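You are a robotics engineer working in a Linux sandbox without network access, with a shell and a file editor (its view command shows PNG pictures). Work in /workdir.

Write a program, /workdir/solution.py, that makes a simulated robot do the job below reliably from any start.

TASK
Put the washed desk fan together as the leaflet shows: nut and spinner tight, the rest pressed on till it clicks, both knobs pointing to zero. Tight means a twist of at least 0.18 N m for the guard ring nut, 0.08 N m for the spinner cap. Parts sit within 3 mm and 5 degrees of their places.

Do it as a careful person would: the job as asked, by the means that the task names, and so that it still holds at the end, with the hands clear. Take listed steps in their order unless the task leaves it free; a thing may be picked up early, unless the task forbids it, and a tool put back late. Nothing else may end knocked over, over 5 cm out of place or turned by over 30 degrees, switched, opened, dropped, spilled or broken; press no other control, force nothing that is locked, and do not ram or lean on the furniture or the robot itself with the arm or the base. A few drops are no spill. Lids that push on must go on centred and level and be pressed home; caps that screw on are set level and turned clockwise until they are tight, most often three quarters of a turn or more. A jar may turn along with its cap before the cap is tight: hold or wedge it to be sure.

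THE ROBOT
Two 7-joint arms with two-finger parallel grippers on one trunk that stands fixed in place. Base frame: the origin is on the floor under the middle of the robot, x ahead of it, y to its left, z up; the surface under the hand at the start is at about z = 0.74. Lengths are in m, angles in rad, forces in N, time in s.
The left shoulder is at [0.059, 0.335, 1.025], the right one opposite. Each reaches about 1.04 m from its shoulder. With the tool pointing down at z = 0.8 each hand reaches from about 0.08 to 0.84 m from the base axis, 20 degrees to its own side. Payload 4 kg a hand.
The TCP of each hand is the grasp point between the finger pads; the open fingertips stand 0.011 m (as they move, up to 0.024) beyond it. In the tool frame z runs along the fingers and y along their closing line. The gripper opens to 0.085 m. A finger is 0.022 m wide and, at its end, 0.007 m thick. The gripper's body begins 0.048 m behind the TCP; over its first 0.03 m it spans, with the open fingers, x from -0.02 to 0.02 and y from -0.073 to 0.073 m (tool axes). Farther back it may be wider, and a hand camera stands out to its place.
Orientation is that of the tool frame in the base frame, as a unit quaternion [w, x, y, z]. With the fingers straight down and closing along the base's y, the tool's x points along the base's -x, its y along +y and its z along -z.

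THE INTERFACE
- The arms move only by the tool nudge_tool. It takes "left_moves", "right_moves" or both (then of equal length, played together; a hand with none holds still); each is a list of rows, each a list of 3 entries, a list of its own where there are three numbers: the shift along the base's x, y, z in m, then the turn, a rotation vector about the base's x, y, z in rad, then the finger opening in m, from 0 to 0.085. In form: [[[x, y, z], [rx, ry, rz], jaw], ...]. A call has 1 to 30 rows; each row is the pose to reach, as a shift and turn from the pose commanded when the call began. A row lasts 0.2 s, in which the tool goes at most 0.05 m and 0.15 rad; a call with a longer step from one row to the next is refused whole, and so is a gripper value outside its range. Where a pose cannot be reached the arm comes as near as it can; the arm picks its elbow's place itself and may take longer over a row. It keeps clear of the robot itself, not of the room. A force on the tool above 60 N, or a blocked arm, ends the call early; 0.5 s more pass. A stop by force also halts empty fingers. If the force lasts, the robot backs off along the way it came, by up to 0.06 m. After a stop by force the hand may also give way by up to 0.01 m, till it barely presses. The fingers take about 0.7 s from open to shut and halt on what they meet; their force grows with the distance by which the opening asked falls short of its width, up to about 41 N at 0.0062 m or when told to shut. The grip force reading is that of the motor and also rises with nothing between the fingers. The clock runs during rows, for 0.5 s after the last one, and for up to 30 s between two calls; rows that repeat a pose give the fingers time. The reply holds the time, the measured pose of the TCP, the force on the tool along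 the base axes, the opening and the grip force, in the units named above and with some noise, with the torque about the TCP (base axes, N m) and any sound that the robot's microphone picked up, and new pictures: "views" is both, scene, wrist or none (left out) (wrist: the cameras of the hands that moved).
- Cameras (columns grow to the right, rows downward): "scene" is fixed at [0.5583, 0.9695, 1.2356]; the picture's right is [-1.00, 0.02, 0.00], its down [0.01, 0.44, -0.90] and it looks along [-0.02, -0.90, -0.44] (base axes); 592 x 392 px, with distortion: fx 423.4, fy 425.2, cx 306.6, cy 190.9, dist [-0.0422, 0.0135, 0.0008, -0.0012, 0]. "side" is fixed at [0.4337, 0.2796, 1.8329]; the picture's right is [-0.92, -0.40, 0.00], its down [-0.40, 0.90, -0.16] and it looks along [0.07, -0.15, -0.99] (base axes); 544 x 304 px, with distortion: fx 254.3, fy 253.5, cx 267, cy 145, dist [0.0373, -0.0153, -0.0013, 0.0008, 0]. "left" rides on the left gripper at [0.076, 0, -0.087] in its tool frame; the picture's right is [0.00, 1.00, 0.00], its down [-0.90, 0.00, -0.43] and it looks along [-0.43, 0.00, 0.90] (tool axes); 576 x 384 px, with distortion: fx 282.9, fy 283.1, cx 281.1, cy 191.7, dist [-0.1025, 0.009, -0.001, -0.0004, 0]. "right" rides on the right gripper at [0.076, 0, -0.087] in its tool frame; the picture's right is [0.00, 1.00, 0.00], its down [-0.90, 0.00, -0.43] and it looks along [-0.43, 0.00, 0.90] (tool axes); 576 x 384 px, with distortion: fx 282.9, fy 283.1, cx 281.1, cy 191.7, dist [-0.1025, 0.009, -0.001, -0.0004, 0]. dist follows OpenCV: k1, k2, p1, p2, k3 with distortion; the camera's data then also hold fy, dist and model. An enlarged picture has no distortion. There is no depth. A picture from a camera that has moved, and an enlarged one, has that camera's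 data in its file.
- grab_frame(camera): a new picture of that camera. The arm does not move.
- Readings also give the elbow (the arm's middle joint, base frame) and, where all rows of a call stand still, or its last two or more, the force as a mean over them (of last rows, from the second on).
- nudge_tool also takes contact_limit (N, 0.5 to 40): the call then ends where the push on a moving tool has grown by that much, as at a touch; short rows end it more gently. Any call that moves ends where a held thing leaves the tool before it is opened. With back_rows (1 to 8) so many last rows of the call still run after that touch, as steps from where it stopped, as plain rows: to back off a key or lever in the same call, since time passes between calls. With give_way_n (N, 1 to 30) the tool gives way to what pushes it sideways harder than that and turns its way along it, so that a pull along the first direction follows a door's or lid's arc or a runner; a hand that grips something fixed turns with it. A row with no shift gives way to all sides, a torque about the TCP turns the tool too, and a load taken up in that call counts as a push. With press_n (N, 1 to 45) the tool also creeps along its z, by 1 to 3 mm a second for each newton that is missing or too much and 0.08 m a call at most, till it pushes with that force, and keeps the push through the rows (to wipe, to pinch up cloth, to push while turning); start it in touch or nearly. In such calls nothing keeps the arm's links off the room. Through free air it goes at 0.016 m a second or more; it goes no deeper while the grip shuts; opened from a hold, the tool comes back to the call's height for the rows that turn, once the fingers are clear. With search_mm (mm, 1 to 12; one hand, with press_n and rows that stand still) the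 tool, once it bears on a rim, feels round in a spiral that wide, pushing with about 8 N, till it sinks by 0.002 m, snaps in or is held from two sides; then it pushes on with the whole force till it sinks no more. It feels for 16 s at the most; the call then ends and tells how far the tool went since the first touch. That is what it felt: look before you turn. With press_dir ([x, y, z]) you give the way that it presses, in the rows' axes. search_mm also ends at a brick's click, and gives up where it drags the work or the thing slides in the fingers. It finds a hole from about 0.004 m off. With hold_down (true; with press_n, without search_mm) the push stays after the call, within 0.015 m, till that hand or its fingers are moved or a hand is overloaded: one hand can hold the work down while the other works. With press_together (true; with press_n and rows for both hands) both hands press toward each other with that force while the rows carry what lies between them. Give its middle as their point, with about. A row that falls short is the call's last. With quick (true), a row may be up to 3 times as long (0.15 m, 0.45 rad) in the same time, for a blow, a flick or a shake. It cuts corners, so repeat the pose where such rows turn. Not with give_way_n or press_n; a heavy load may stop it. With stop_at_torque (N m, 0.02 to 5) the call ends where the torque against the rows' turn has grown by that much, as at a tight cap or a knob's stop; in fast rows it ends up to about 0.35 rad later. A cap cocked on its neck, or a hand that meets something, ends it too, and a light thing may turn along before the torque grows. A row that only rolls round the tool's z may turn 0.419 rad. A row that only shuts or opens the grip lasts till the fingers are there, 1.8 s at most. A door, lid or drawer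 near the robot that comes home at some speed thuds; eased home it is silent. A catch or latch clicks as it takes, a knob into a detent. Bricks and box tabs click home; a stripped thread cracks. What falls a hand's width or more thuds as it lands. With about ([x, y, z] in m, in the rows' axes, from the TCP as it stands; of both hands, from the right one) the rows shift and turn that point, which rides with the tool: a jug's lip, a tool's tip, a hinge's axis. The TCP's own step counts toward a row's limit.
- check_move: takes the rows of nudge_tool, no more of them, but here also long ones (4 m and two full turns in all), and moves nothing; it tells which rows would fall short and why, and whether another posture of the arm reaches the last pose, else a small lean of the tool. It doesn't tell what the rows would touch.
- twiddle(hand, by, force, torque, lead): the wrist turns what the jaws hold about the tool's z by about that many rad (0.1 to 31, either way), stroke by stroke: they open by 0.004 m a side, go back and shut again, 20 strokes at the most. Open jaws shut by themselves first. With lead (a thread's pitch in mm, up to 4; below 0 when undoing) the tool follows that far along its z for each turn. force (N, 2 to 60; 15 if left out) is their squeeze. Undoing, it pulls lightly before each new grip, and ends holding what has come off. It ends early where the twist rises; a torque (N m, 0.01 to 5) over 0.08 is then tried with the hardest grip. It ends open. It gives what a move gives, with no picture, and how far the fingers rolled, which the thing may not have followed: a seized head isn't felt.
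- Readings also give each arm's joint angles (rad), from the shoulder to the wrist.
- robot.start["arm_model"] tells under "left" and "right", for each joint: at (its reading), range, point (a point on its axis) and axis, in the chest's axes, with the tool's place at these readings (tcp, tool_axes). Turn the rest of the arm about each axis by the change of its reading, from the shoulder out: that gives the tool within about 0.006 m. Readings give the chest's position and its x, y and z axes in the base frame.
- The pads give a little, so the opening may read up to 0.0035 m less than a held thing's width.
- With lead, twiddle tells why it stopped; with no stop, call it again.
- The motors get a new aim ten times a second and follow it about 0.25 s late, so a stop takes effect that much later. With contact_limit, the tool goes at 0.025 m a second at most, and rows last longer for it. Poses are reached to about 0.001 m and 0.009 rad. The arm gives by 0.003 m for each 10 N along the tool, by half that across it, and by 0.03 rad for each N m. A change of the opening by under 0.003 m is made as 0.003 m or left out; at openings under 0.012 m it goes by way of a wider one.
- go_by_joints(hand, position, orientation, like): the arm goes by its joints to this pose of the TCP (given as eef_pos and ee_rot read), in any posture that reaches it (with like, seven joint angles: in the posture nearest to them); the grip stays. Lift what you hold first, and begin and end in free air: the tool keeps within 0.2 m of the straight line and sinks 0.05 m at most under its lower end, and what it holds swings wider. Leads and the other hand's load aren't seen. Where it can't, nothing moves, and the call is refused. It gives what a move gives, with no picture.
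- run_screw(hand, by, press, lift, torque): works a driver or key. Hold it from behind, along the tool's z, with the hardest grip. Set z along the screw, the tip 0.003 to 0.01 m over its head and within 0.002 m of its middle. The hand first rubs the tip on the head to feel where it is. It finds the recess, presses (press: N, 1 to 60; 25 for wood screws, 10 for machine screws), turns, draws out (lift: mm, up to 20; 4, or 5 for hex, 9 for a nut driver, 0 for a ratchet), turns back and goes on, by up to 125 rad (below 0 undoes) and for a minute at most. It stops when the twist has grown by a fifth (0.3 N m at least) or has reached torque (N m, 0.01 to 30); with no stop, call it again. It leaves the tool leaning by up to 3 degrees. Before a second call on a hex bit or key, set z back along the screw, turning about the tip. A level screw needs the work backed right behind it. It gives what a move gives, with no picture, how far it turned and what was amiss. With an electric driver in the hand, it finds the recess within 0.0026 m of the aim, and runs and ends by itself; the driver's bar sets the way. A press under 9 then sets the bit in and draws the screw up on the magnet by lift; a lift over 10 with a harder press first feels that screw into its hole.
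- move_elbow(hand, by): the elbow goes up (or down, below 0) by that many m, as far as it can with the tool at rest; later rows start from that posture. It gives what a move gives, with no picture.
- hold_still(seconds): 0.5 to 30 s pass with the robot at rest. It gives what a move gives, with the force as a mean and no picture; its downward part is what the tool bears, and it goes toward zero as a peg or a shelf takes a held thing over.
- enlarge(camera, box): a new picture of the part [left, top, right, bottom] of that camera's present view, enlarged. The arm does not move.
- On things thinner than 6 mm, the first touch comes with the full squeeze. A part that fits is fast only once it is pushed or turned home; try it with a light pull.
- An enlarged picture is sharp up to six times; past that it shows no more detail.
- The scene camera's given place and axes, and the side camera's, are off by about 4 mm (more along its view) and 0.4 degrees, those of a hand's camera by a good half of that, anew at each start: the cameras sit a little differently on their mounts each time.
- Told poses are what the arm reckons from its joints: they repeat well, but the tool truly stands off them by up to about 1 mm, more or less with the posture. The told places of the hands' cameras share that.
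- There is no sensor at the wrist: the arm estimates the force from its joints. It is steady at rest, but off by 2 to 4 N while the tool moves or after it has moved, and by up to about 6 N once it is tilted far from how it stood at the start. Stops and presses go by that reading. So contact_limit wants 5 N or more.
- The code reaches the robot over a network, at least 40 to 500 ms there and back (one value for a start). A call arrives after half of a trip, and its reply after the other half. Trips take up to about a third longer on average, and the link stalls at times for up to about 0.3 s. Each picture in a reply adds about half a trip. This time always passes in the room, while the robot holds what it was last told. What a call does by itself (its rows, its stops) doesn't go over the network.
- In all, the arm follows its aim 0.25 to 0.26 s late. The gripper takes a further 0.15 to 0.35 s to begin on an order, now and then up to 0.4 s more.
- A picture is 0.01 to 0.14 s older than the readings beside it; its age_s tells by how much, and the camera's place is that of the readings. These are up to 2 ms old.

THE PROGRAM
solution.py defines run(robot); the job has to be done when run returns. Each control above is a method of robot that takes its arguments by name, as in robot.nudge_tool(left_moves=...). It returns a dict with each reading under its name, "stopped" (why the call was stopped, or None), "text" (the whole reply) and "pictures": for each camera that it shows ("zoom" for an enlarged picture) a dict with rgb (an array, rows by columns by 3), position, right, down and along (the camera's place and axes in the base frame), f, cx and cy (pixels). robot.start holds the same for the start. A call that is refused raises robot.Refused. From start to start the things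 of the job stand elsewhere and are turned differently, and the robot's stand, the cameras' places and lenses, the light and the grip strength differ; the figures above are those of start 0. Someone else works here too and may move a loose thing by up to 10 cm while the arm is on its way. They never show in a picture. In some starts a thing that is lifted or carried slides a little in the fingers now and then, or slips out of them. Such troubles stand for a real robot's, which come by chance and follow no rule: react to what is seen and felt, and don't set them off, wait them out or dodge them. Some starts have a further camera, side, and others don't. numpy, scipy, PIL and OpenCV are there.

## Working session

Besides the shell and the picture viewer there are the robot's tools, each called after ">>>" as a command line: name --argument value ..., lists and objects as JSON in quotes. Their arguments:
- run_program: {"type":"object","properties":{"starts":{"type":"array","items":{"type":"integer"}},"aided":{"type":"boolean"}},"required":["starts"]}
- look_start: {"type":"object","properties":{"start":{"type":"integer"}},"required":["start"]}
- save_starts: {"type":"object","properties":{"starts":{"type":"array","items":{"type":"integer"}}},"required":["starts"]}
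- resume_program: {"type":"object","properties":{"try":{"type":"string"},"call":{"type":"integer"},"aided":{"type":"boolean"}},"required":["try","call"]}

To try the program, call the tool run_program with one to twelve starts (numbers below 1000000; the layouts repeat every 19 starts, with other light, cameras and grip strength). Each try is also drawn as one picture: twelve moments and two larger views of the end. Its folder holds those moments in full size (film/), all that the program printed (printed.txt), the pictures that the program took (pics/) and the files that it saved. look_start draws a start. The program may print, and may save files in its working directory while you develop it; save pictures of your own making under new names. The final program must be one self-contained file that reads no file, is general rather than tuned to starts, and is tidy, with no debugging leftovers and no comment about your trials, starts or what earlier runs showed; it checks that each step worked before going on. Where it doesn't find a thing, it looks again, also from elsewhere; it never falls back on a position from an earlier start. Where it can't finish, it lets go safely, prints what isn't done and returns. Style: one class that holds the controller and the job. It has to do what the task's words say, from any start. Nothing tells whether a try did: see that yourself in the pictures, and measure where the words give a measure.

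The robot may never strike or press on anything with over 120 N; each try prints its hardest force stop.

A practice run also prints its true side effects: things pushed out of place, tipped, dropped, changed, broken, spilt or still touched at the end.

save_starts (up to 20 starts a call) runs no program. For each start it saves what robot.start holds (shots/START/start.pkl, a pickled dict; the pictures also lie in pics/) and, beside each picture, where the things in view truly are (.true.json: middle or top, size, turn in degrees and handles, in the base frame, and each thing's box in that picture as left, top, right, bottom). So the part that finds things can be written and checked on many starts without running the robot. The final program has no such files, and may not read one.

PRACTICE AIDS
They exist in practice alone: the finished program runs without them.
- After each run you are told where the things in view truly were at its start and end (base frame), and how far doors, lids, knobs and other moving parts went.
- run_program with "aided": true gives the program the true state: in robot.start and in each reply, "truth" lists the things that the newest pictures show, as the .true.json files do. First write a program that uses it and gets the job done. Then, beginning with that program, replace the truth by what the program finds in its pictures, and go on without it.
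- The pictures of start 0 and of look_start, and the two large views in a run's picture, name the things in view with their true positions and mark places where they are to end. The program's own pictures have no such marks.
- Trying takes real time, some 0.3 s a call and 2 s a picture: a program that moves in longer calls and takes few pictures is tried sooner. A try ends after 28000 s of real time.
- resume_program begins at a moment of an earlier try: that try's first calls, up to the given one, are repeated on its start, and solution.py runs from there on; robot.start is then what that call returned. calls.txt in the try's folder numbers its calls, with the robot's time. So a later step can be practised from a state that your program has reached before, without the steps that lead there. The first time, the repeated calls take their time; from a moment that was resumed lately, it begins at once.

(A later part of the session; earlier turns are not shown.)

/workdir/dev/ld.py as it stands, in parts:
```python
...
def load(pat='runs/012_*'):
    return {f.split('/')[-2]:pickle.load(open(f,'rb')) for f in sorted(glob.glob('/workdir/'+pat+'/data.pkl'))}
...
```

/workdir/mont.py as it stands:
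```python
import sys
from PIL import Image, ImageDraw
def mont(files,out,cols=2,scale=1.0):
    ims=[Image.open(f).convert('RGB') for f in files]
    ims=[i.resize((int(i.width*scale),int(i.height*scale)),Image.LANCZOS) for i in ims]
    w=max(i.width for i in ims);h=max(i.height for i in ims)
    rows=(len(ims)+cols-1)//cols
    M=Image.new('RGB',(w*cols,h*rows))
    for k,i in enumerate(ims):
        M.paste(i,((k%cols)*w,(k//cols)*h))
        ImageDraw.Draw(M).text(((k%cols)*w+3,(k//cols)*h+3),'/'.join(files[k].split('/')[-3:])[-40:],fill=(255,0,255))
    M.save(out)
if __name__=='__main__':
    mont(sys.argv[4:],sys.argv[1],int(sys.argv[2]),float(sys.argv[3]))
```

View /workdir/start0/pics/000_scene.png

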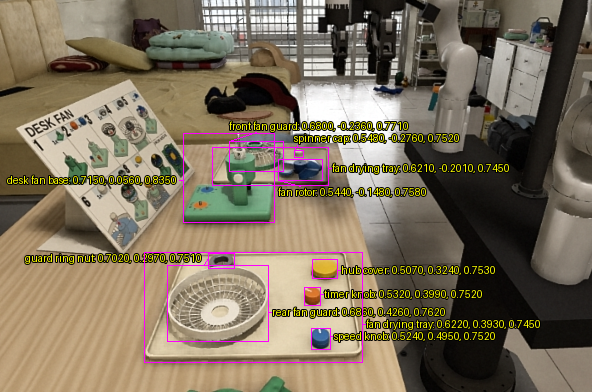

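```bash
cd /workdir && cat runs/007_start8/solution.py runs/008_start8/solution.py runs/009_start8/solution.py | cut -c1-260; ls runs/007_start8 runs/008_start8; cut -c1-230 runs/009_start8/printed.txt | tail -50
```

```text
import numpy as np, time
from scipy.spatial.transform import Rotation as Rot
from PIL import Image
np.set_printoptions(precision=4,suppress=True,linewidth=200)
def q2R(q): return Rot.from_quat([q[1],q[2],q[3],q[0]]).as_matrix()
def R2q(R):
    q=Rot.from_matrix(R).as_quat(); return [float(q[3]),float(q[0]),float(q[1]),float(q[2])]
DOWN=np.diag([-1.,1,-1])
def Rz(a): return Rot.from_rotvec([0,0,a]).as_matrix()
def Ry(a): return Rot.from_rotvec([0,a,0]).as_matrix()
def Rx(a): return Rot.from_rotvec([a,0,0]).as_matrix()
def ori(yaw,tilt=0): return Rz(yaw)@Ry(-tilt)@DOWN
class X:
    def __init__(s,robot):
        s.r=robot; s.last=robot.start; s.T={}; s.note(robot.start)
        s.jaw={h:min(.085,robot.start[h+'_finger_gap']) for h in('left','right')}
        s.yaw={}
        for h in ('left','right'):
            R=s.R(h); a=np.arctan2(-R[1,0],-R[0,0]); s.yaw[h]=a
            q7=robot.start[h+'_joint angles'][6]; want=(np.pi-q7-.3) if h=='left' else (q7-np.pi+.3)
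            s.yaw[h]=a+2*np.pi*np.round((want-a)/2/np.pi)
    def note(s,r):
        if 'left_eef_pos' in r: s.last=r
        tr=r.get('truth')
        if tr:
            for t in (tr['things'] if isinstance(tr,dict) else tr): s.T[t['name']]=t
        return r
    def p(s,h): return np.array(s.last[h+'_eef_pos'])
    def R(s,h): return q2R(s.last[h+'_ee_rot'])
    def brief(s,h,tag=''):
        r=s.last
        ex=[l for l in r['text'].split('\n') if not l.startswith(('left_','right_','chest','time_s','left joints','right joints','truth'))]
        print(tag,'t',r['time_s'],'p',s.p(h),'F',r[h+'_force'],'T',r[h+'_wrist_torque'],'gap',r[h+'_finger_gap'],'g',r[h+'_grasp_force'],'q7',r[h+'_joint angles'][6],'stop',r['stopped'],[e[:300] for e in ex])
    def move(s,h,p=None,yaw=None,tilt=0,jaw=None,step=.045,**kw):
        p0=s.p(h); R0=s.R(h); p=p0 if p is None else np.array(p,float)
        y0=s.yaw[h]; yaw=y0 if yaw is None else yaw
        if jaw is not None: s.jaw[h]=jaw
        rv=Rot.from_matrix(Rz(-yaw)@ori(yaw,tilt)@(Rz(-y0)@R0).T).as_rotvec()
        d=p-p0
        n=int(max(1,np.ceil(np.linalg.norm(d)/step),np.ceil((np.linalg.norm(rv)+abs(yaw-y0))/.14)))
        P=[p0+d*k/n for k in range(n+1)]
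        Rs=[Rz(y0+(yaw-y0)*k/n)@Rot.from_rotvec(rv*k/n).as_matrix()@Rz(-y0)@R0 for k in range(n+1)]
        for a in range(0,n,20):
            rows=[[list(P[k]-P[a]),list(Rot.from_matrix(Rs[k]@Rs[a].T).as_rotvec()),s.jaw[h]] for k in range(a+1,min(n,a+20)+1)]
            s.note(s.r.nudge_tool(**{h+'_moves':rows},**kw))
            if s.last['stopped']: s.brief(h,'STOP'); break
        s.yaw[h]=yaw
        e=np.linalg.norm(s.p(h)-p)
        if e>.012 and not s.last['stopped']: s.brief(h,'SHORT %.4f'%e)
        return s.last
    def rows(s,h,rows,**kw):
        s.jaw[h]=rows[-1][2]
        return s.note(s.r.nudge_tool(**{h+'_moves':rows},**kw))
    def grip(s,h,jaw): return s.rows(h,[[[0,0,0],[0,0,0],jaw]])
    def still(s,h,n,**kw): return s.rows(h,[[[0,0,0],[0,0,0],s.jaw[h]]]*n,**kw)
    def zoom(s,cam,box,name=None):
        r=s.note(s.r.enlarge(camera=cam,box=box)); pic=r['pictures']['zoom']
        if name: Image.fromarray(pic['rgb']).save(name+'.png'); print(name,{k:v for k,v in pic.items() if k!='rgb'})
        return pic
    def grab(s,cam,name=None):
        r=s.note(s.r.grab_frame(camera=cam)); pic=r['pictures'][cam]
        if name: Image.fromarray(pic['rgb']).save(name+'.png')
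        return pic
    def campose(s,target,dist,R):
        along=R@np.array([-.4305,0,.9026]); c=np.array(target)-along*dist
        return c-R@np.array([.076,0,-.087])
    def cam(s,h):
        if h in('scene','side'): return s.r0['pictures'][h]
        R=s.R(h); return dict(position=s.p(h)+R@[.076,0,-.087],right=R@[0,1,0],down=R@[-.9026,0,-.4305],along=R@[-.4305,0,.9026],f=282.9,cx=281.1,cy=191.7,dist=[-.1025,.009,-.001,-.0004,0])
    def proj(s,pic,P):
        d=np.array(P)-pic['position']; z=d@pic['along']; u=d@pic['right']/z; v=d@pic['down']/z
        if 'dist' in pic:
            k1,k2,p1,p2,k3=pic['dist']; r2=u*u+v*v; k=1+k1*r2+k2*r2*r2
            u,v=u*k+2*p1*u*v+p2*(r2+2*u*u),v*k+p1*(r2+2*v*v)+2*p2*u*v
        return np.array([pic['cx']+pic['f']*u,pic['cy']+pic.get('fy',pic['f'])*v]),z
    def zoomat(s,cam,P,size,name=None,pic=None):
        pic=pic or s.cam(cam)
        uv,z=s.proj(pic,P); hh=min(190,max(32,size/z*pic['f']/2)); w=hh*1.5
        u=np.clip(uv[0],w+1,575-w); v=np.clip(uv[1],hh+1,383-hh)
        return s.zoom(cam,[int(u-w),int(v-hh),int(u+w),int(v+hh)],name)
def tipout(gap): return np.interp(gap,[0,.03,.05,.07,.085],[.024,.0225,.020,.0157,.011])
def tipout(gap):
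    a=np.arcsin(np.sin(np.radians(-5.4))+gap/2/.05715); return .011+.05715*(np.cos(a)-np.cos(np.radians(40.6)))
SH={'left':np.array([.06,.33]),'right':np.array([.06,-.33])}
def wrapyaw(h,xy,yaw):
    d=np.array(xy[:2])-SH[h]; hd=np.arctan2(d[1],d[0])
    mid=hd+np.pi-.2 if h=='left' else hd-np.pi+.2
    return yaw+2*np.pi*np.round((mid-yaw)/2/np.pi)
class Y(X):
    def truth(s,n):
        t=s.T[n]; return np.array(t['centre']),np.radians(t['yaw']),t
    def refresh(s,*names):
        s.grab('side'); s.grab('scene')
        for n in names: print('   TRUE',n,{k:v for k,v in s.T[n].items() if k not in('name','size','box')})
    def local(s,v):
        c,a,_=s.truth('desk fan base'); return c[:2]+Rz(a)[:2,:2]@v
    def fine(s,h,p,yaw):
        s.move(h,p,yaw)
        if np.linalg.norm(s.p(h)-p)>.0003: s.move(h,p,yaw)
    def pick(s,h,xy,ztip,yaw,w,op):
        z=ztip+tipout(w)
        s.move(h,[*s.p(h)[:2],1.0],s.yaw[h]); s.move(h,[*xy,.98],yaw,jaw=op); s.fine(h,[*xy,z+.03],yaw)
        s.move(h,[*xy,z],yaw,contact_limit=8); s.grip(h,0); s.brief(h,'gripped')
        s.move(h,[*xy,z+.03],yaw,step=.02); s.move(h,[*xy,1.0],yaw); s.brief(h,'lifted')
        return z
    def probe(s,h,n,dz,fmax):
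        for k in range(n):
            r=s.rows(h,[[[0,0,-dz],[0,0,0],s.jaw[h]]]*4); s.brief(h,' probe')
            if r[h+'_force'][2]>fmax: break
    def release(s,h,op):
        s.grip(h,op); s.brief(h,'released'); s.move(h,[*s.p(h)[:2],1.0],s.yaw[h])
def run(robot):
    x=Y(robot); sc=robot.start['pictures']['scene']
    x.move('right',[.4,-.3,1.1],-.3)
    h='left'
    for n,lx in(('speed knob',-.04),('timer knob',.04)):
        c,a,_=x.truth(n); _,b,_=x.truth('desk fan base')
        z=x.pick(h,c[:2],x.T[n]['foot_top_z'][0]+.004,wrapyaw(h,c,a+np.pi/2),.028,.044)
        P=x.local([lx,-.065]); yaw=wrapyaw(h,P,b+np.pi/2); z0=.774+tipout(.028)
        x.move(h,[*P,1.0],yaw); x.fine(h,[*P,z0+.012],yaw); print('seat z',z0)
        if lx<0:
            x.move(h,[*P,z0-.004],yaw,contact_limit=12); x.brief(h)
            x.probe(h,14,.002,48)
        else:
            for f in (10,20,30,40,45):
                x.still(h,8,press_n=f); x.brief(h,'press %d'%f)
        print(x.last['text']); print([k for k in x.last])
        x.release(h,.04); x.refresh(n,'desk fan base')
    n='rear fan guard'; c,a,_=x.truth(n); M=x.local([0,.03])
    yaw=wrapyaw(h,c,np.pi/2)   # closing line along x
    d=np.array([-.0785,0])
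    z=x.pick(h,c[:2]+d,.769,yaw,.003,.02)
    x.move(h,[*(M+d),1.0],yaw); z0=z+.87-.744; print('seat z',z0)
    x.fine(h,[*(M+d),z0+.024],yaw); x.move(h,[*(M+d),z0+.0005],yaw,contact_limit=6); x.brief(h)
    x.release(h,.02); x.refresh(n,'desk fan base')
    yaw=wrapyaw(h,M,np.pi/2)
    x.move(h,[*M,1.0],yaw,jaw=.036); x.fine(h,[*M,.91],yaw)
    for f in (10,25,40):
        x.still(h,8,press_n=f); x.brief(h,'press guard %d'%f)
    x.move(h,[*M,1.0],yaw); x.refresh(n,'desk fan base')
    n='guard ring nut'; c,a,_=x.truth(n)
    z=x.pick(h,c[:2],.747,wrapyaw(h,c,np.pi/2),.046,.062)
    yaw=wrapyaw(h,M,np.pi); z0=z+.888-.744; print('nut on top of boss at z',z0)
    x.move(h,[*M,1.0],yaw); x.zoomat(h,[*M,.94],.12,'nut_hover'); x.fine(h,[*M,z0+.003],yaw); x.zoomat(h,[*M,.89],.08,'nut_near')
    x.probe(h,12,.0015,8); x.refresh(n)
    print('NOW TWIDDLE')
    r=x.note(robot.twiddle(hand=h,by=6.3,force=20,torque=.25,lead=2.0)); x.brief(h,'twiddle'); print(r['text']); x.refresh(n,'desk fan base','rear fan guard')
    x.zoomat('scene',[*M,.89],.08,'nut_side',pic=sc)
import numpy as np, time
from scipy.spatial.transform import Rotation as Rot
from PIL import Image
np.set_printoptions(precision=4,suppress=True,linewidth=200)
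def q2R(q): return Rot.from_quat([q[1],q[2],q[3],q[0]]).as_matrix()
def R2q(R):
    q=Rot.from_matrix(R).as_quat(); return [float(q[3]),float(q[0]),float(q[1]),float(q[2])]
DOWN=np.diag([-1.,1,-1])
def Rz(a): return Rot.from_rotvec([0,0,a]).as_matrix()
def Ry(a): return Rot.from_rotvec([0,a,0]).as_matrix()
def Rx(a): return Rot.from_rotvec([a,0,0]).as_matrix()
def ori(yaw,tilt=0): return Rz(yaw)@Ry(-tilt)@DOWN
class X:
    def __init__(s,robot):
        s.r=robot; s.T={}
        if 'left_eef_pos' not in robot.start or 'scene' not in robot.start.get('pictures',{}):
            st=robot.hold_still(seconds=.5); g=robot.grab_frame(camera='scene'); st['pictures']=g['pictures']; st['truth']=g.get('truth'); robot.start=st
        s.last=robot.start; s.note(robot.start)
        s.jaw={h:min(.085,robot.start[h+'_finger_gap']) for h in('left','right')}
        s.yaw={}
        for h in ('left','right'):
            R=s.R(h); a=np.arctan2(-R[1,0],-R[0,0]); s.yaw[h]=a
            q7=robot.start[h+'_joint angles'][6]; want=(np.pi-q7-.3) if h=='left' else (q7-np.pi+.3)
            s.yaw[h]=a+2*np.pi*np.round((want-a)/2/np.pi)
    def note(s,r):
        if 'left_eef_pos' in r: s.last=r
        for l in r['text'].split('\n'):
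            if 'heard' in l: print('   ***',l)
        tr=r.get('truth')
        if tr:
            for t in (tr['things'] if isinstance(tr,dict) else tr): s.T[t['name']]=t
        return r
    def p(s,h): return np.array(s.last[h+'_eef_pos'])
    def R(s,h): return q2R(s.last[h+'_ee_rot'])
    def brief(s,h,tag=''):
        r=s.last
        ex=[l for l in r['text'].split('\n') if not l.startswith(('left_','right_','chest','time_s','left joints','right joints','truth'))]
        print(tag,'t',r['time_s'],'p',s.p(h),'F',r[h+'_force'],'T',r[h+'_wrist_torque'],'gap',r[h+'_finger_gap'],'g',r[h+'_grasp_force'],'q7',r[h+'_joint angles'][6],'stop',r['stopped'],[e[:300] for e in ex])
    def move(s,h,p=None,yaw=None,tilt=0,jaw=None,step=.045,**kw):
        p0=s.p(h); R0=s.R(h); p=p0 if p is None else np.array(p,float)
        y0=s.yaw[h]; yaw=y0 if yaw is None else yaw
        if jaw is not None: s.jaw[h]=jaw
        rv=Rot.from_matrix(Rz(-yaw)@ori(yaw,tilt)@(Rz(-y0)@R0).T).as_rotvec()
        d=p-p0
        n=int(max(1,np.ceil(np.linalg.norm(d)/step),np.ceil((np.linalg.norm(rv)+abs(yaw-y0))/.14)))
        P=[p0+d*k/n for k in range(n+1)]
        Rs=[Rz(y0+(yaw-y0)*k/n)@Rot.from_rotvec(rv*k/n).as_matrix()@Rz(-y0)@R0 for k in range(n+1)]
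        for a in range(0,n,20):
            rows=[[list(P[k]-P[a]),list(Rot.from_matrix(Rs[k]@Rs[a].T).as_rotvec()),s.jaw[h]] for k in range(a+1,min(n,a+20)+1)]
            s.note(s.r.nudge_tool(**{h+'_moves':rows},**kw))
            if s.last['stopped']: s.brief(h,'STOP'); break
        s.yaw[h]=yaw
        e=np.linalg.norm(s.p(h)-p)
        if e>.012 and not s.last['stopped']: s.brief(h,'SHORT %.4f'%e)
        return s.last
    def rows(s,h,rows,**kw):
        s.jaw[h]=rows[-1][2]
        return s.note(s.r.nudge_tool(**{h+'_moves':rows},**kw))
    def grip(s,h,jaw): return s.rows(h,[[[0,0,0],[0,0,0],jaw]])
    def still(s,h,n,**kw): return s.rows(h,[[[0,0,0],[0,0,0],s.jaw[h]]]*n,**kw)
    def zoom(s,cam,box,name=None):
        r=s.note(s.r.enlarge(camera=cam,box=box)); pic=r['pictures']['zoom']
        if name: Image.fromarray(pic['rgb']).save(name+'.png'); print(name,{k:v for k,v in pic.items() if k!='rgb'})
        return pic
    def grab(s,cam,name=None):
        r=s.note(s.r.grab_frame(camera=cam)); pic=r['pictures'][cam]
        if name: Image.fromarray(pic['rgb']).save(name+'.png')
        return pic
    def campose(s,target,dist,R):
        along=R@np.array([-.4305,0,.9026]); c=np.array(target)-along*dist
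        return c-R@np.array([.076,0,-.087])
    def cam(s,h):
        if h in('scene','side'): return s.r0['pictures'][h]
        R=s.R(h); return dict(position=s.p(h)+R@[.076,0,-.087],right=R@[0,1,0],down=R@[-.9026,0,-.4305],along=R@[-.4305,0,.9026],f=282.9,cx=281.1,cy=191.7,dist=[-.1025,.009,-.001,-.0004,0])
    def proj(s,pic,P):
        d=np.array(P)-pic['position']; z=d@pic['along']; u=d@pic['right']/z; v=d@pic['down']/z
        if 'dist' in pic:
            k1,k2,p1,p2,k3=pic['dist']; r2=u*u+v*v; k=1+k1*r2+k2*r2*r2
            u,v=u*k+2*p1*u*v+p2*(r2+2*u*u),v*k+p1*(r2+2*v*v)+2*p2*u*v
        return np.array([pic['cx']+pic['f']*u,pic['cy']+pic.get('fy',pic['f'])*v]),z
    def zoomat(s,cam,P,size,name=None,pic=None):
        pic=pic or s.cam(cam)
        uv,z=s.proj(pic,P); hh=min(190,max(32,size/z*pic['f']/2)); w=hh*1.5
        u=np.clip(uv[0],w+1,575-w); v=np.clip(uv[1],hh+1,383-hh)
        return s.zoom(cam,[int(u-w),int(v-hh),int(u+w),int(v+hh)],name)
def tipout(gap): return np.interp(gap,[0,.03,.05,.07,.085],[.024,.0225,.020,.0157,.011])
def tipout(gap):
    a=np.arcsin(np.sin(np.radians(-5.4))+gap/2/.05715); return .011+.05715*(np.cos(a)-np.cos(np.radians(40.6)))
SH={'left':np.array([.06,.33]),'right':np.array([.06,-.33])}
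def wrapyaw(h,xy,yaw):
    d=np.array(xy[:2])-SH[h]; hd=np.arctan2(d[1],d[0])
    mid=hd+np.pi-.2 if h=='left' else hd-np.pi+.2
    return yaw+2*np.pi*np.round((mid-yaw)/2/np.pi)
class Y(X):
    def truth(s,n):
        t=s.T[n]; return np.array(t['centre']),np.radians(t['yaw']),t
    def refresh(s,*names):
        s.grab('side'); s.grab('scene')
        for n in names: print('   TRUE',n,{k:v for k,v in s.T[n].items() if k not in('name','size','box')})
    def local(s,v):
        c,a,_=s.truth('desk fan base'); return c[:2]+Rz(a)[:2,:2]@v
    def fine(s,h,p,yaw):
        s.move(h,p,yaw)
        if np.linalg.norm(s.p(h)-p)>.0003: s.move(h,p,yaw)
    def pick(s,h,xy,ztip,yaw,w,op):
        z=ztip+tipout(w)
        s.move(h,[*s.p(h)[:2],1.0],s.yaw[h]); s.move(h,[*xy,.98],yaw,jaw=op); s.fine(h,[*xy,z+.03],yaw)
        s.move(h,[*xy,z],yaw,contact_limit=8); s.grip(h,0); s.brief(h,'gripped')
        s.move(h,[*xy,z+.03],yaw,step=.02); s.move(h,[*xy,1.0],yaw); s.brief(h,'lifted')
        return z
    def probe(s,h,n,dz,fmax):
        for k in range(n):
            r=s.rows(h,[[[0,0,-dz],[0,0,0],s.jaw[h]]]*4); s.brief(h,' probe')
            if r[h+'_force'][2]>fmax: break
    def release(s,h,op):
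        s.grip(h,op); s.brief(h,'released'); s.move(h,[*s.p(h)[:2],1.0],s.yaw[h])
def run(robot):
    x=Y(robot); sc=robot.start['pictures']['scene']; h='left'; n='guard ring nut'; x.refresh(n)
    M=x.local([0,.03])
    for k in range(8):
        r=x.note(robot.twiddle(hand=h,by=4.0,force=20,torque=.25,lead=2.0)); x.brief(h,'twiddle'); x.refresh(n,'desk fan base','rear fan guard')
        if r['fingers rolled']<3.9: break
    print(r['text'][-600:])
    x.zoomat('scene',[*M,.89],.08,'nut_side',pic=sc)
    x.move(h,[*M,1.0],x.yaw[h]); x.zoomat(h,[*M,.88],.08,'nut_top')
< truncated lines 274-299 >
...)}
        s.yaw={}
        for h in ('left','right'):
            R=s.R(h); a=np.arctan2(-R[1,0],-R[0,0]); s.yaw[h]=a
            q7=robot.start[h+'_joint angles'][6]; want=(np.pi-q7-.3) if h=='left' else (q7-np.pi+.3)
            s.yaw[h]=a+2*np.pi*np.round((want-a)/2/np.pi)
    def note(s,r):
        if 'left_eef_pos' in r: s.last=r
        for l in r['text'].split('\n'):
            if 'heard' in l: print('   ***',l)
        tr=r.get('truth')
        if tr:
            for t in (tr['things'] if isinstance(tr,dict) else tr): s.T[t['name']]=t
        return r
    def p(s,h): return np.array(s.last[h+'_eef_pos'])
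    def R(s,h): return q2R(s.last[h+'_ee_rot'])
    def brief(s,h,tag=''):
        r=s.last
        ex=[l for l in r['text'].split('\n') if not l.startswith(('left_','right_','chest','time_s','left joints','right joints','truth'))]
        print(tag,'t',r['time_s'],'p',s.p(h),'F',r[h+'_force'],'T',r[h+'_wrist_torque'],'gap',r[h+'_finger_gap'],'g',r[h+'_grasp_force'],'q7',r[h+'_joint angles'][6],'stop',r['stopped'],[e[:300] for e in ex])
    def move(s,h,p=None,yaw=None,tilt=0,jaw=None,step=.045,**kw):
        p0=s.p(h); R0=s.R(h); p=p0 if p is None else np.array(p,float)
        y0=s.yaw[h]; yaw=y0 if yaw is None else yaw
        if jaw is not None: s.jaw[h]=jaw
        rv=Rot.from_matrix(Rz(-yaw)@ori(yaw,tilt)@(Rz(-y0)@R0).T).as_rotvec()
        d=p-p0
        n=int(max(1,np.ceil(np.linalg.norm(d)/step),np.ceil((np.linalg.norm(rv)+abs(yaw-y0))/.14)))
        P=[p0+d*k/n for k in range(n+1)]
        Rs=[Rz(y0+(yaw-y0)*k/n)@Rot.from_rotvec(rv*k/n).as_matrix()@Rz(-y0)@R0 for k in range(n+1)]
        for a in range(0,n,20):
            rows=[[list(P[k]-P[a]),list(Rot.from_matrix(Rs[k]@Rs[a].T).as_rotvec()),s.jaw[h]] for k in range(a+1,min(n,a+20)+1)]
            s.note(s.r.nudge_tool(**{h+'_moves':rows},**kw))
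            if s.last['stopped']: s.brief(h,'STOP'); break
        s.yaw[h]=yaw
        e=np.linalg.norm(s.p(h)-p)
        if e>.012 and not s.last['stopped']: s.brief(h,'SHORT %.4f'%e)
        return s.last
    def rows(s,h,rows,**kw):
        s.jaw[h]=rows[-1][2]
        return s.note(s.r.nudge_tool(**{h+'_moves':rows},**kw))
    def grip(s,h,jaw): return s.rows(h,[[[0,0,0],[0,0,0],jaw]])
    def still(s,h,n,**kw): return s.rows(h,[[[0,0,0],[0,0,0],s.jaw[h]]]*n,**kw)
    def zoom(s,cam,box,name=None):
        r=s.note(s.r.enlarge(camera=cam,box=box)); pic=r['pictures']['zoom']
        if name: Image.fromarray(pic['rgb']).save(name+'.png'); print(name,{k:v for k,v in pic.items() if k!='rgb'})
        return pic
    def grab(s,cam,name=None):
        r=s.note(s.r.grab_frame(camera=cam)); pic=r['pictures'][cam]
        if name: Image.fromarray(pic['rgb']).save(name+'.png')
        return pic
    def campose(s,target,dist,R):
        along=R@np.array([-.4305,0,.9026]); c=np.array(target)-along*dist
        return c-R@np.array([.076,0,-.087])
    def cam(s,h):
        if h in('scene','side'): return s.r0['pictures'][h]
        R=s.R(h); return dict(position=s.p(h)+R@[.076,0,-.087],right=R@[0,1,0],down=R@[-.9026,0,-.4305],along=R@[-.4305,0,.9026],f=282.9,cx=281.1,cy=191.7,dist=[-.1025,.009,-.001,-.0004,0])
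    def proj(s,pic,P):
        d=np.array(P)-pic['position']; z=d@pic['along']; u=d@pic['right']/z; v=d@pic['down']/z
        if 'dist' in pic:
            k1,k2,p1,p2,k3=pic['dist']; r2=u*u+v*v; k=1+k1*r2+k2*r2*r2
            u,v=u*k+2*p1*u*v+p2*(r2+2*u*u),v*k+p1*(r2+2*v*v)+2*p2*u*v
        return np.array([pic['cx']+pic['f']*u,pic['cy']+pic.get('fy',pic['f'])*v]),z
    def zoomat(s,cam,P,size,name=None,pic=None):
        pic=pic or s.cam(cam)
        uv,z=s.proj(pic,P); hh=min(190,max(32,size/z*pic['f']/2)); w=hh*1.5
        u=np.clip(uv[0],w+1,575-w); v=np.clip(uv[1],hh+1,383-hh)
        return s.zoom(cam,[int(u-w),int(v-hh),int(u+w),int(v+hh)],name)
def tipout(gap): return np.interp(gap,[0,.03,.05,.07,.085],[.024,.0225,.020,.0157,.011])
def tipout(gap):
    a=np.arcsin(np.sin(np.radians(-5.4))+gap/2/.05715); return .011+.05715*(np.cos(a)-np.cos(np.radians(40.6)))
SH={'left':np.array([.06,.33]),'right':np.array([.06,-.33])}
def wrapyaw(h,xy,yaw):
    d=np.array(xy[:2])-SH[h]; hd=np.arctan2(d[1],d[0])
    mid=hd+np.pi-.2 if h=='left' else hd-np.pi+.2
    return yaw+2*np.pi*np.round((mid-yaw)/2/np.pi)
class Y(X):
    def truth(s,n):
        t=s.T[n]; return np.array(t['centre']),np.radians(t['yaw']),t
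    def refresh(s,*names):
        s.grab('side'); s.grab('scene')
        for n in names: print('   TRUE',n,{k:v for k,v in s.T[n].items() if k not in('name','size','box')})
    def local(s,v):
        c,a,_=s.truth('desk fan base'); return c[:2]+Rz(a)[:2,:2]@v
    def fine(s,h,p,yaw):
        s.move(h,p,yaw)
        if np.linalg.norm(s.p(h)-p)>.0003: s.move(h,p,yaw)
    def pick(s,h,xy,ztip,yaw,w,op):
        z=ztip+tipout(w)
        s.move(h,[*s.p(h)[:2],1.0],s.yaw[h]); s.move(h,[*xy,.98],yaw,jaw=op); s.fine(h,[*xy,z+.03],yaw)
        s.move(h,[*xy,z],yaw,contact_limit=8); s.grip(h,0); s.brief(h,'gripped')
        s.move(h,[*xy,z+.03],yaw,step=.02); s.move(h,[*xy,1.0],yaw); s.brief(h,'lifted')
        return z
    def probe(s,h,n,dz,fmax):
        for k in range(n):
            r=s.rows(h,[[[0,0,-dz],[0,0,0],s.jaw[h]]]*4); s.brief(h,' probe')
            if r[h+'_force'][2]>fmax: break
    def release(s,h,op):
        s.grip(h,op); s.brief(h,'released'); s.move(h,[*s.p(h)[:2],1.0],s.yaw[h])
def run(robot):
    x=Y(robot); sc=robot.start['pictures']['scene']; h='right'; n='fan rotor'; x.refresh(n)
    x.jaw[h]=0
    x.release(h,.046)
    M=x.local([0,.03]); yaw=x.yaw[h]
    x.move(h,[*M,.96],yaw,jaw=.012); x.fine(h,[*M,.948],yaw)
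    for f in (10,20,25,30,35,40,45):
        r=x.still(h,6,press_n=f); x.brief(h,'press %d'%f)
        if 'heard' in r['text']: break
    x.move(h,[*M,1.0],yaw); x.refresh(n)
    n='spinner cap'; c,a,_=x.truth(n)
    yaw=wrapyaw(h,c,-np.pi/2)
    z=x.pick(h,c[:2],.747,yaw,.028,.045); x.zoomat(h,x.p(h)-[0,0,.02],.05,'spin_held')
    z0=z+.93-.744; print('bottom at shaft top',z0); M=x.local([0,.03])
    x.move(h,[*M,1.0],yaw); x.zoomat(h,[*M,.95],.08,'spin_hover'); x.fine(h,[*M,z0+.003],yaw)
    x.probe(h,10,.0015,6); x.refresh(n)
    for k in range(12):
        r=x.note(robot.twiddle(hand=h,by=6.0,force=15,torque=.14,lead=1.0)); x.brief(h,'twiddle'); x.refresh(n,'desk fan base','fan rotor')
        if r['fingers rolled']<5.9: break
    x.zoomat('scene',[*M,.91],.08,'spin_side',pic=sc)
    x.move(h,[*M,1.0],x.yaw[h])
    n='front fan guard'; c,a,_=x.truth(n)
    yaw=wrapyaw(h,c,-np.pi/2)
    z=x.pick(h,c[:2],.7905,yaw,.048,.062); x.grab(h,'front_held'); x.refresh(n)
    x.move(h,[*c[:2],1.02],yaw); M=x.local([0,.03])
    x.move(h,[*M,1.02],yaw); z0=z+.906-.744; print('bottom at rim top',z0); x.grab(h,'front_hover')
    x.fine(h,[*M,z0+.004],yaw); x.zoomat('scene',[*M,.92],.13,'front_side',pic=sc)
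    x.probe(h,14,.002,20); x.refresh(n)
    x.release(h,.06); x.refresh(n); x.zoomat('scene',[*M,.92],.13,'front_side2',pic=sc)
    x.move(h,[*M,1.0],yaw,jaw=0); x.move(h,[*M,.95],yaw,contact_limit=6); x.brief(h)
    for f in (10,20,25,30,35,40,45):
        r=x.still(h,6,press_n=f); x.brief(h,'press %d'%f)
        if 'heard' in r['text']: break
    x.move(h,[*M,1.02],yaw); x.refresh(n); x.move(h,[.45,-.3,1.05],yaw)
    h='left'; n='hub cover'; c,a,_=x.truth(n); yaw=wrapyaw(h,c,np.pi/2)
    z=x.pick(h,c[:2],.753,yaw,.048,.062); x.zoomat('scene',x.p(h)-[0,0,.02],.08,'hub_side',pic=sc); M=x.local([0,.03])
    x.move(h,[*c[:2],1.01],yaw); x.move(h,[*M,1.01],yaw); x.zoomat(h,[*M,.97],.1,'hub_hover')
    z0=z+x.T['front fan guard']['foot_top_z'][1]-.744; print('bottom at ring top',z0)
    x.fine(h,[*M,z0+.003],yaw); x.probe(h,14,.002,12); x.refresh(n)
    x.release(h,.06); x.move(h,[*M,1.01],yaw,jaw=0); x.move(h,[*M,.95],yaw,contact_limit=6); x.brief(h)
    for f in (10,20,25,30,35,40,45):
        r=x.still(h,6,press_n=f); x.brief(h,'press %d'%f)
        if 'heard' in r['text']: break
    x.move(h,[*M,1.02],yaw); x.refresh(n,'front fan guard'); x.move(h,[.45,.3,1.05],yaw); x.zoomat('scene',[*M,.92],.13,'end_side',pic=sc)
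runs/007_start8:
calls.txt
film
film.png
nut_hover.png
nut_near.png
nut_side.png
pics
printed.txt
solution.py

runs/008_start8:
calls.txt
film
film.png
nut_side.png
nut_top.png
pics
printed.txt
rotor_held.png
rotor_near.png
rotor_side.png
rotor_side2.png
solution.py
 probe t 606.7 p [0.5606 0.0182 0.9749] F [0.0, 1.8, 5.7] T [-0.16, -0.04, 0.0] gap 0.0479 g 37.8 q7 0.833 stop None []
 probe t 608.1 p [0.5605 0.0183 0.9748] F [-0.5, 1.4, 8.4] T [-0.19, 0.0, -0.01] gap 0.0479 g 37.9 q7 0.833 stop None []
 probe t 609.5 p [0.5599 0.0193 0.9742] F [-1.0, 1.9, 10.9] T [-0.02, 0.05, -0.11] gap 0.0479 g 37.9 q7 0.831 stop None []
   *** heard: snap
 probe t 610.9 p [0.5602 0.0222 0.9711] F [3.5, 7.4, 9.0] T [-0.01, 0.38, -0.01] gap 0.0479 g 37.8 q7 0.834 stop None ['heard: snap']
 probe t 612.3 p [0.5598 0.0222 0.9711] F [2.8, 6.9, 11.6] T [0.02, 0.35, 0.02] gap 0.0479 g 37.6 q7 0.834 stop None []
 probe t 613.7 p [0.56   0.022  0.9711] F [1.3, 5.3, 14.6] T [0.04, 0.42, 0.04] gap 0.0479 g 37.6 q7 0.834 stop None []
 probe t 615.1 p [0.5601 0.0219 0.9711] F [0.6, 4.9, 17.2] T [0.03, 0.48, 0.04] gap 0.0479 g 37.3 q7 0.836 stop None []
 probe t 616.5 p [0.5601 0.0219 0.9711] F [0.0, 4.5, 19.9] T [0.02, 0.5, 0.07] gap 0.0479 g 37.5 q7 0.836 stop None []
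 probe t 617.9 p [0.56   0.0219 0.971 ] F [-0.5, 4.1, 22.4] T [0.03, 0.49, 0.07] gap 0.0479 g 37.7 q7 0.836 stop None []
   TRUE front fan guard {'centre': [0.56, 0.022, 0.931], 'yaw': -93.0, 'tilt': 4, 'foot_top_z': [0.898, 0.964]}
released t 619.9 p [0.5601 0.0219 0.971 ] F [1.7, 0.9, -0.1] T [-0.07, 0.33, -0.06] gap 0.06 g 0.0 q7 0.836 stop None []
SHORT 0.0176 t 620.7 p [0.5602 0.0172 0.983 ] F [2.3, 1.2, -0.3] T [-0.09, 0.5, 0.07] gap 0.06 g 0.0 q7 0.838 stop None []
   TRUE front fan guard {'centre': [0.559, 0.023, 0.931], 'yaw': -93.0, 'tilt': 4, 'foot_top_z': [0.897, 0.965]}
front_side2 {'position': array([0.3353, 0.9176, 1.2077]), 'right': array([-0.96  , -0.2801,  0.    ]), 'down': array([-0.1132,  0.3882, -0.9146]), 'along': array([ 0.2562, -0.878 , -0.4043]), 'f': 2713.1, 'cx': 200.9, 'cy': 514.2,
STOP t 624.2 p [0.5612 0.0161 0.9838] F [2.0, 0.7, -0.2] T [-0.12, 0.31, 0.09] gap 0.0 g 30.7 q7 0.841 stop stopped in row 2 (right hand): the force on the tool changed by as much as was asked; the commanded pose now lies on the r
 t 624.2 p [0.5612 0.0161 0.9838] F [2.0, 0.7, -0.2] T [-0.12, 0.31, 0.09] gap 0.0 g 30.7 q7 0.841 stop stopped in row 2 (right hand): the force on the tool changed by as much as was asked; the commanded pose now lies on the row's
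press 10 t 626.0 p [0.5614 0.0162 0.9836] F [-0.2, -1.9, 11.0] T [-0.34, 0.35, 0.06] gap 0.0 g 28.2 q7 0.838 stop None []
press 20 t 627.8 p [0.5617 0.0161 0.9836] F [-1.0, -2.3, 20.5] T [-0.46, 0.4, 0.19] gap 0.0 g 28.0 q7 0.834 stop None []
press 25 t 629.6 p [0.5614 0.0163 0.9835] F [-0.8, -3.6, 25.8] T [-0.55, 0.48, 0.16] gap 0.0 g 28.2 q7 0.833 stop None []
press 30 t 631.5 p [0.5617 0.0163 0.9835] F [-1.3, -4.3, 29.3] T [-0.55, 0.47, 0.14] gap 0.0 g 27.8 q7 0.833 stop None []
press 35 t 633.3 p [0.5615 0.0165 0.9835] F [-1.2, -3.8, 34.5] T [-0.56, 0.55, 0.16] gap 0.0 g 28.2 q7 0.831 stop None []
press 40 t 635.1 p [0.5622 0.0162 0.9834] F [-2.1, -5.2, 39.7] T [-0.74, 0.51, 0.04] gap 0.0 g 27.8 q7 0.827 stop None []
press 45 t 636.9 p [0.5622 0.0162 0.9834] F [-2.0, -5.4, 44.8] T [-0.78, 0.52, 0.07] gap 0.0 g 28.0 q7 0.824 stop None []
SHORT 0.0354 t 637.7 p [0.5595 0.0177 0.9846] F [2.4, -0.3, -0.5] T [0.1, 0.45, 0.1] gap 0.0 g 30.5 q7 0.859 stop None []
   TRUE front fan guard {'centre': [0.559, 0.024, 0.931], 'yaw': -93.0, 'tilt': 4, 'foot_top_z': [0.897, 0.965]}
gripped t 650.9 p [0.4132 0.231  0.7745] F [0.0, 1.0, 1.4] T [-0.07, 0.03, -0.02] gap 0.0479 g 37.9 q7 0.906 stop None []
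lifted t 653.5 p [0.4135 0.2307 0.9998] F [0.9, 0.2, 0.1] T [0.3, -0.05, -0.04] gap 0.0479 g 37.8 q7 1.171 stop None []
hub_side {'position': array([0.3353, 0.9176, 1.2077]), 'right': array([-0.96  , -0.2801,  0.    ]), 'down': array([-0.1132,  0.3882, -0.9146]), 'along': array([ 0.2562, -0.878 , -0.4043]), 'f': 2705.8, 'cx': -143.2, 'cy': 452.6, '
hub_hover {'position': array([ 0.559 , -0.0582,  1.0977]), 'right': array([-1.    ,  0.0004, -0.0027]), 'down': array([-0.0008,  0.9032,  0.4292]), 'along': array([ 0.0026,  0.4292, -0.9032]), 'f': 539.6, 'cx': 288.9, 'cy': 134.7,
bottom at ring top 0.995638695308908
 probe t 659.5 p [0.5598 0.0183 0.996 ] F [0.6, 1.2, 1.7] T [-0.22, -0.08, 0.19] gap 0.0479 g 38.3 q7 0.836 stop None []
 probe t 660.9 p [0.5598 0.0183 0.994 ] F [0.3, 1.2, 0.4] T [-0.17, -0.08, 0.16] gap 0.0479 g 37.9 q7 0.834 stop None []
 probe t 662.3 p [0.56   0.0182 0.9917] F [0.2, 1.6, 1.2] T [-0.18, -0.08, 0.06] gap 0.0479 g 37.6 q7 0.834 stop None []
 probe t 663.7 p [0.56   0.0181 0.9908] F [0.4, 1.0, 3.9] T [-0.07, -0.06, 0.1] gap 0.0479 g 37.2 q7 0.834 stop None []
 probe t 665.1 p [0.5601 0.018  0.9908] F [0.2, 1.5, 6.1] T [-0.13, -0.08, 0.09] gap 0.0479 g 38.3 q7 0.834 stop None []
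 probe t 666.5 p [0.5605 0.018  0.9901] F [0.1, 1.8, 7.8] T [-0.09, -0.08, 0.15] gap 0.0479 g 38.2 q7 0.833 stop None []
 probe t 667.9 p [0.5606 0.0181 0.9896] F [0.2, 1.9, 9.1] T [-0.07, -0.23, 0.19] gap 0.0479 g 37.9 q7 0.831 stop None []
 probe t 669.3 p [0.5607 0.018  0.9896] F [-0.2, 2.0, 12.8] T [-0.01, -0.14, 0.18] gap 0.0479 g 37.9 q7 0.831 stop None []
   TRUE hub cover {'centre': [0.561, 0.018, 0.968], 'yaw': 87.0, 'tilt': 4, 'foot_top_z': [0.957, 0.979]}
released t 671.2 p [0.5607 0.0181 0.9895] F [0.0, 0.5, 1.2] T [0.04, -0.04, 0.11] gap 0.0604 g 0.0 q7 0.831 stop None []
STOP t 675.0 p [0.5603 0.0186 0.9959] F [0.7, 0.6, 1.3] T [-0.01, -0.13, -0.01] gap 0.0 g 30.9 q7 0.843 stop stopped in row 1 (left hand): the force on the tool changed by as much as was asked; the commanded pose now lies on the r
 t 675.0 p [0.5603 0.0186 0.9959] F [0.7, 0.6, 1.3] T [-0.01, -0.13, -0.01] gap 0.0 g 30.9 q7 0.843 stop stopped in row 1 (left hand): the force on the tool changed by as much as was asked; the commanded pose now lies on the row's
press 10 t 676.8 p [0.5602 0.0173 0.9948] F [-0.8, 1.4, 9.4] T [-0.14, 0.01, -0.01] gap 0.0 g 27.9 q7 0.84 stop None []
   *** heard: snap
press 20 t 678.5 p [0.5604 0.0176 0.9941] F [0.8, 2.5, 19.7] T [-0.14, 0.3, -0.04] gap 0.0 g 28.1 q7 0.838 stop None ['heard: snap']
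SHORT 0.0140 t 679.3 p [0.5581 0.0179 1.0061] F [0.9, 1.2, -0.1] T [0.07, 0.06, 0.14] gap 0.0 g 30.4 q7 0.846 stop None []
   TRUE hub cover {'centre': [0.559, 0.025, 0.961], 'yaw': 89.0, 'tilt': 4, 'foot_top_z': [0.95, 0.971]}
   TRUE front fan guard {'centre': [0.559, 0.024, 0.931], 'yaw': -93.0, 'tilt': 4, 'foot_top_z': [0.897, 0.965]}
end_side {'position': array([0.3353, 0.9176, 1.2077]), 'right': array([-0.96  , -0.2801,  0.    ]), 'down': array([-0.1132,  0.3882, -0.9146]), 'along': array([ 0.2562, -0.878 , -0.4043]), 'f': 2713.1, 'cx': 194.6, 'cy': 514.2, 'a
```

```bash
cd /workdir && python3 mont.py /tmp/m.png 3 0.9 runs/009_start8/{front_held,front_hover,front_side,front_side2,hub_hover,hub_side,spin_held,spin_hover,spin_side}.png
```

```text
(no output)
```

View /tmp/m.png

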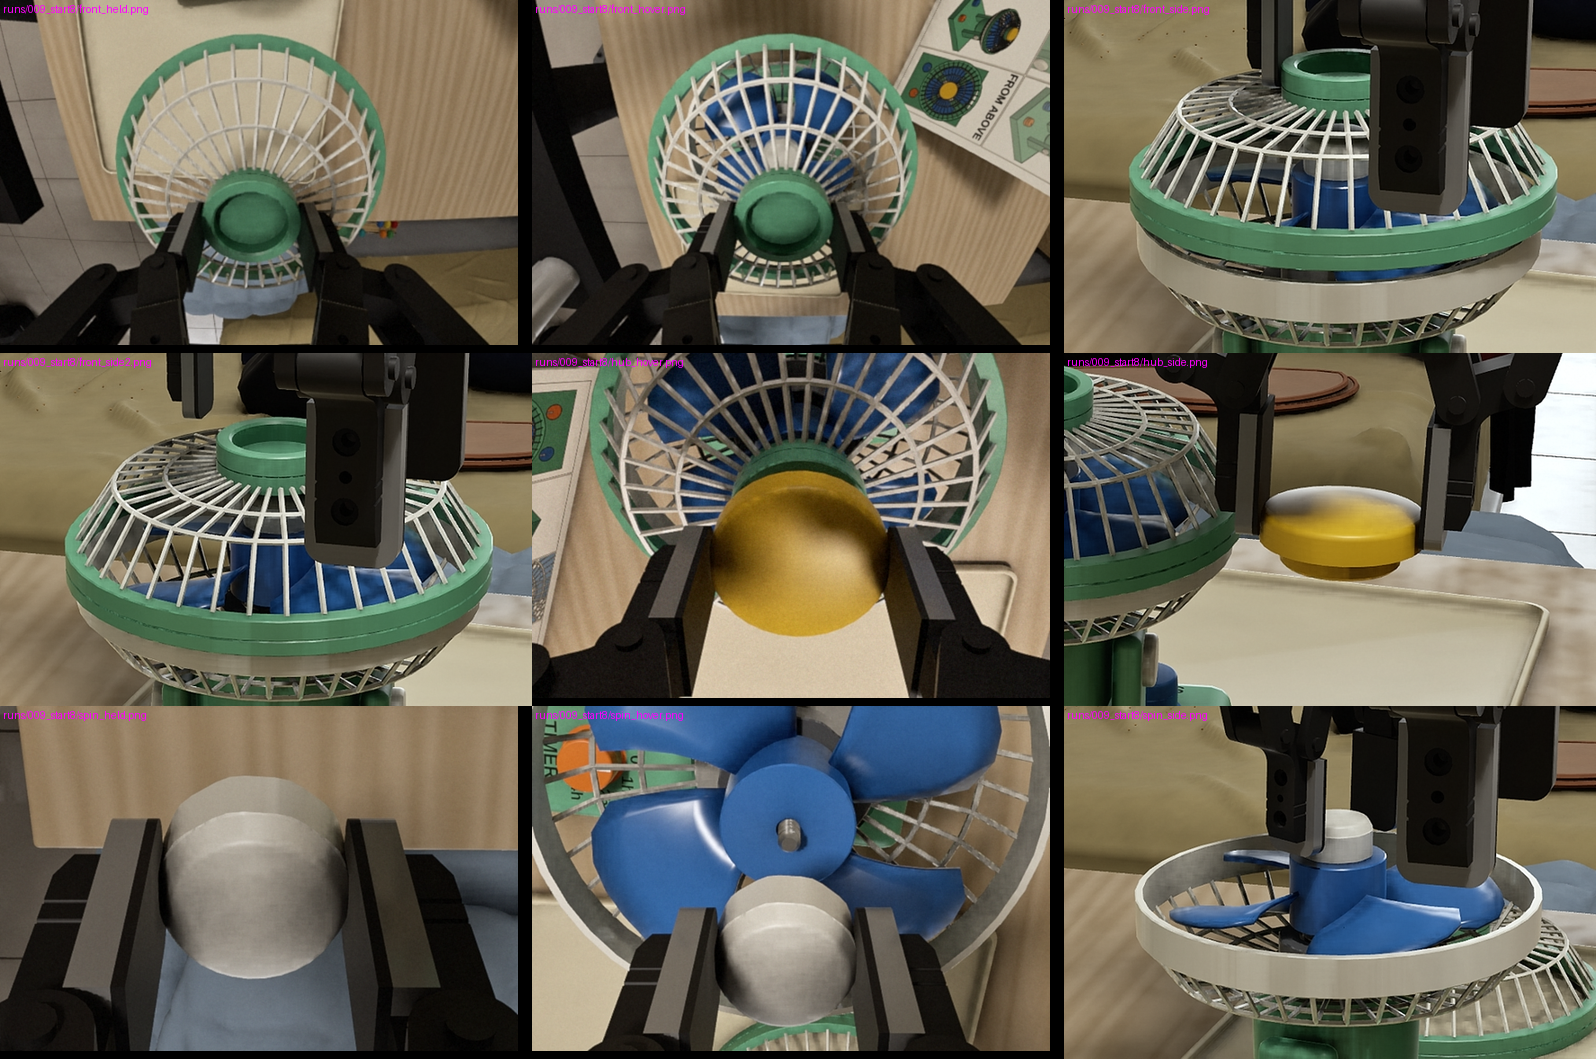

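```bash
cd /workdir && ls runs/009_start8/pics | tail -12; ls runs/010_start8 runs/011_start8; tail -c 1500 runs/009_start8/calls.txt; python3 - <<E
import json,glob
f=sorted(glob.glob('shots/8/pics/*.true.json'))[0]
t=json.load(open(f)); print(f); 
for x in (t['things'] if isinstance(t,dict) else t): print(x)
E
```

```text
330_zoom.json
330_zoom.png
341_side.json
341_side.png
342_scene.json
342_scene.png
350_side.json
350_side.png
351_scene.json
351_scene.png
353_zoom.json
353_zoom.png
runs/010_start8:
calls.txt
film
film.png
pics
printed.txt
solution.py

runs/011_start8:
calls.txt
film
film.png
pics
printed.txt
solution.py
3.9 s nudge_tool
249 605.3 s nudge_tool
250 606.7 s nudge_tool
251 608.1 s nudge_tool
252 609.5 s nudge_tool
253 610.9 s nudge_tool
254 612.3 s nudge_tool
255 613.7 s nudge_tool
256 615.1 s nudge_tool
257 616.5 s nudge_tool
258 617.9 s nudge_tool
259 618.0 s grab_frame
260 618.2 s grab_frame
261 619.9 s nudge_tool
262 620.7 s nudge_tool
263 620.8 s grab_frame
264 620.9 s grab_frame
265 621.0 s enlarge
266 622.5 s nudge_tool
267 624.2 s nudge_tool
268 626.0 s nudge_tool
269 627.8 s nudge_tool
270 629.6 s nudge_tool
271 631.5 s nudge_tool
272 633.3 s nudge_tool
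273 635.1 s nudge_tool
274 636.9 s nudge_tool
275 637.7 s nudge_tool
276 637.8 s grab_frame
277 637.9 s grab_frame
278 640.9 s nudge_tool
279 641.9 s nudge_tool
280 645.1 s nudge_tool
281 646.5 s nudge_tool
282 647.3 s nudge_tool
283 649.1 s nudge_tool
284 650.9 s nudge_tool
285 651.9 s nudge_tool
286 653.5 s nudge_tool
287 653.5 s enlarge
288 654.5 s nudge_tool
289 656.3 s nudge_tool
290 656.4 s enlarge
291 657.3 s nudge_tool
292 658.1 s nudge_tool
293 659.5 s nudge_tool
294 660.9 s nudge_tool
295 662.3 s nudge_tool
296 663.7 s nudge_tool
297 665.1 s nudge_tool
298 666.5 s nudge_tool
299 667.9 s nudge_tool
300 669.3 s nudge_tool
301 669.4 s grab_frame
302 669.5 s grab_frame
303 671.2 s nudge_tool
304 672.1 s nudge_tool
305 673.4 s nudge_tool
306 675.0 s nudge_tool
307 676.8 s nudge_tool
308 678.5 s nudge_tool
309 679.3 s nudge_tool
310 679.4 s grab_frame
311 679.5 s grab_frame
312 682.4 s nudge_tool
313 682.5 s enlarge
shots/8/pics/000_left.true.json
{'name': 'desk fan base', 'centre': [0.541, 0.031, 0.835], 'size': [0.155, 0.2, 0.19], 'yaw': -94.0, 'tilt': 0, 'foot_top_z': [0.74, 0.93], 'box': [121, 135, 218, 280]}
{'name': 'rear fan guard', 'centre': [0.558, 0.387, 0.762], 'size': [0.16, 0.16, 0.036], 'yaw': 91.0, 'tilt': 0, 'foot_top_z': [0.744, 0.78], 'box': [331, 164, 424, 249]}
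{'name': 'fan rotor', 'centre': [0.455, -0.18, 0.758], 'size': [0.13, 0.13, 0.028], 'yaw': -163.0, 'tilt': 0, 'foot_top_z': [0.744, 0.772], 'box': [16, 109, 85, 182]}
{'name': 'speed knob', 'centre': [0.41, 0.406, 0.752], 'size': [0.028, 0.028, 0.017], 'yaw': 47.0, 'tilt': 0, 'foot_top_z': [0.744, 0.761], 'box': [388, 110, 408, 130]}
{'name': 'timer knob', 'centre': [0.509, 0.278, 0.752], 'size': [0.028, 0.028, 0.017], 'yaw': -85.0, 'tilt': 0, 'foot_top_z': [0.744, 0.761], 'box': [305, 169, 323, 187]}
{'name': 'guard ring nut', 'centre': [0.593, 0.243, 0.751], 'size': [0.046, 0.046, 0.014], 'yaw': 11.0, 'tilt': 0, 'foot_top_z': [0.744, 0.758], 'box': [280, 207, 305, 232]}
{'name': 'spinner cap', 'centre': [0.418, -0.296, 0.752], 'size': [0.028, 0.028, 0.016], 'yaw': -93.0, 'tilt': 0, 'foot_top_z': [0.744, 0.76], 'box': [-17, 121, 3, 139]}
{'name': 'front fan guard', 'centre': [0.591, -0.267, 0.771], 'size': [0.168, 0.168, 0.055], 'yaw': -93.0, 'tilt': 0, 'foot_top_z': [0.744, 0.799], 'box': [-5, 175, 78, 252]}
{'name': 'hub cover', 'centre': [0.414, 0.231, 0.753], 'size': [0.048, 0.048, 0.018], 'yaw': 87.0, 'tilt': 0, 'foot_top_z': [0.744, 0.762], 'box': [272, 105, 303, 138]}
{'name': 'fan drying tray', 'centre': [0.532, -0.232, 0.745], 'size': [0.26, 0.32, 0.011], 'yaw': -93.0, 'tilt': 0, 'foot_top_z': [0.74, 0.751], 'box': [-35, 91, 122, 261]}
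{'name': 'fan drying tray', 'centre': [0.522, 0.33, 0.745], 'size': [0.26, 0.32, 0.011], 'yaw': -90.0, 'tilt': 0, 'foot_top_z': [0.74, 0.751], 'box': [267, 86, 435, 259]}
```

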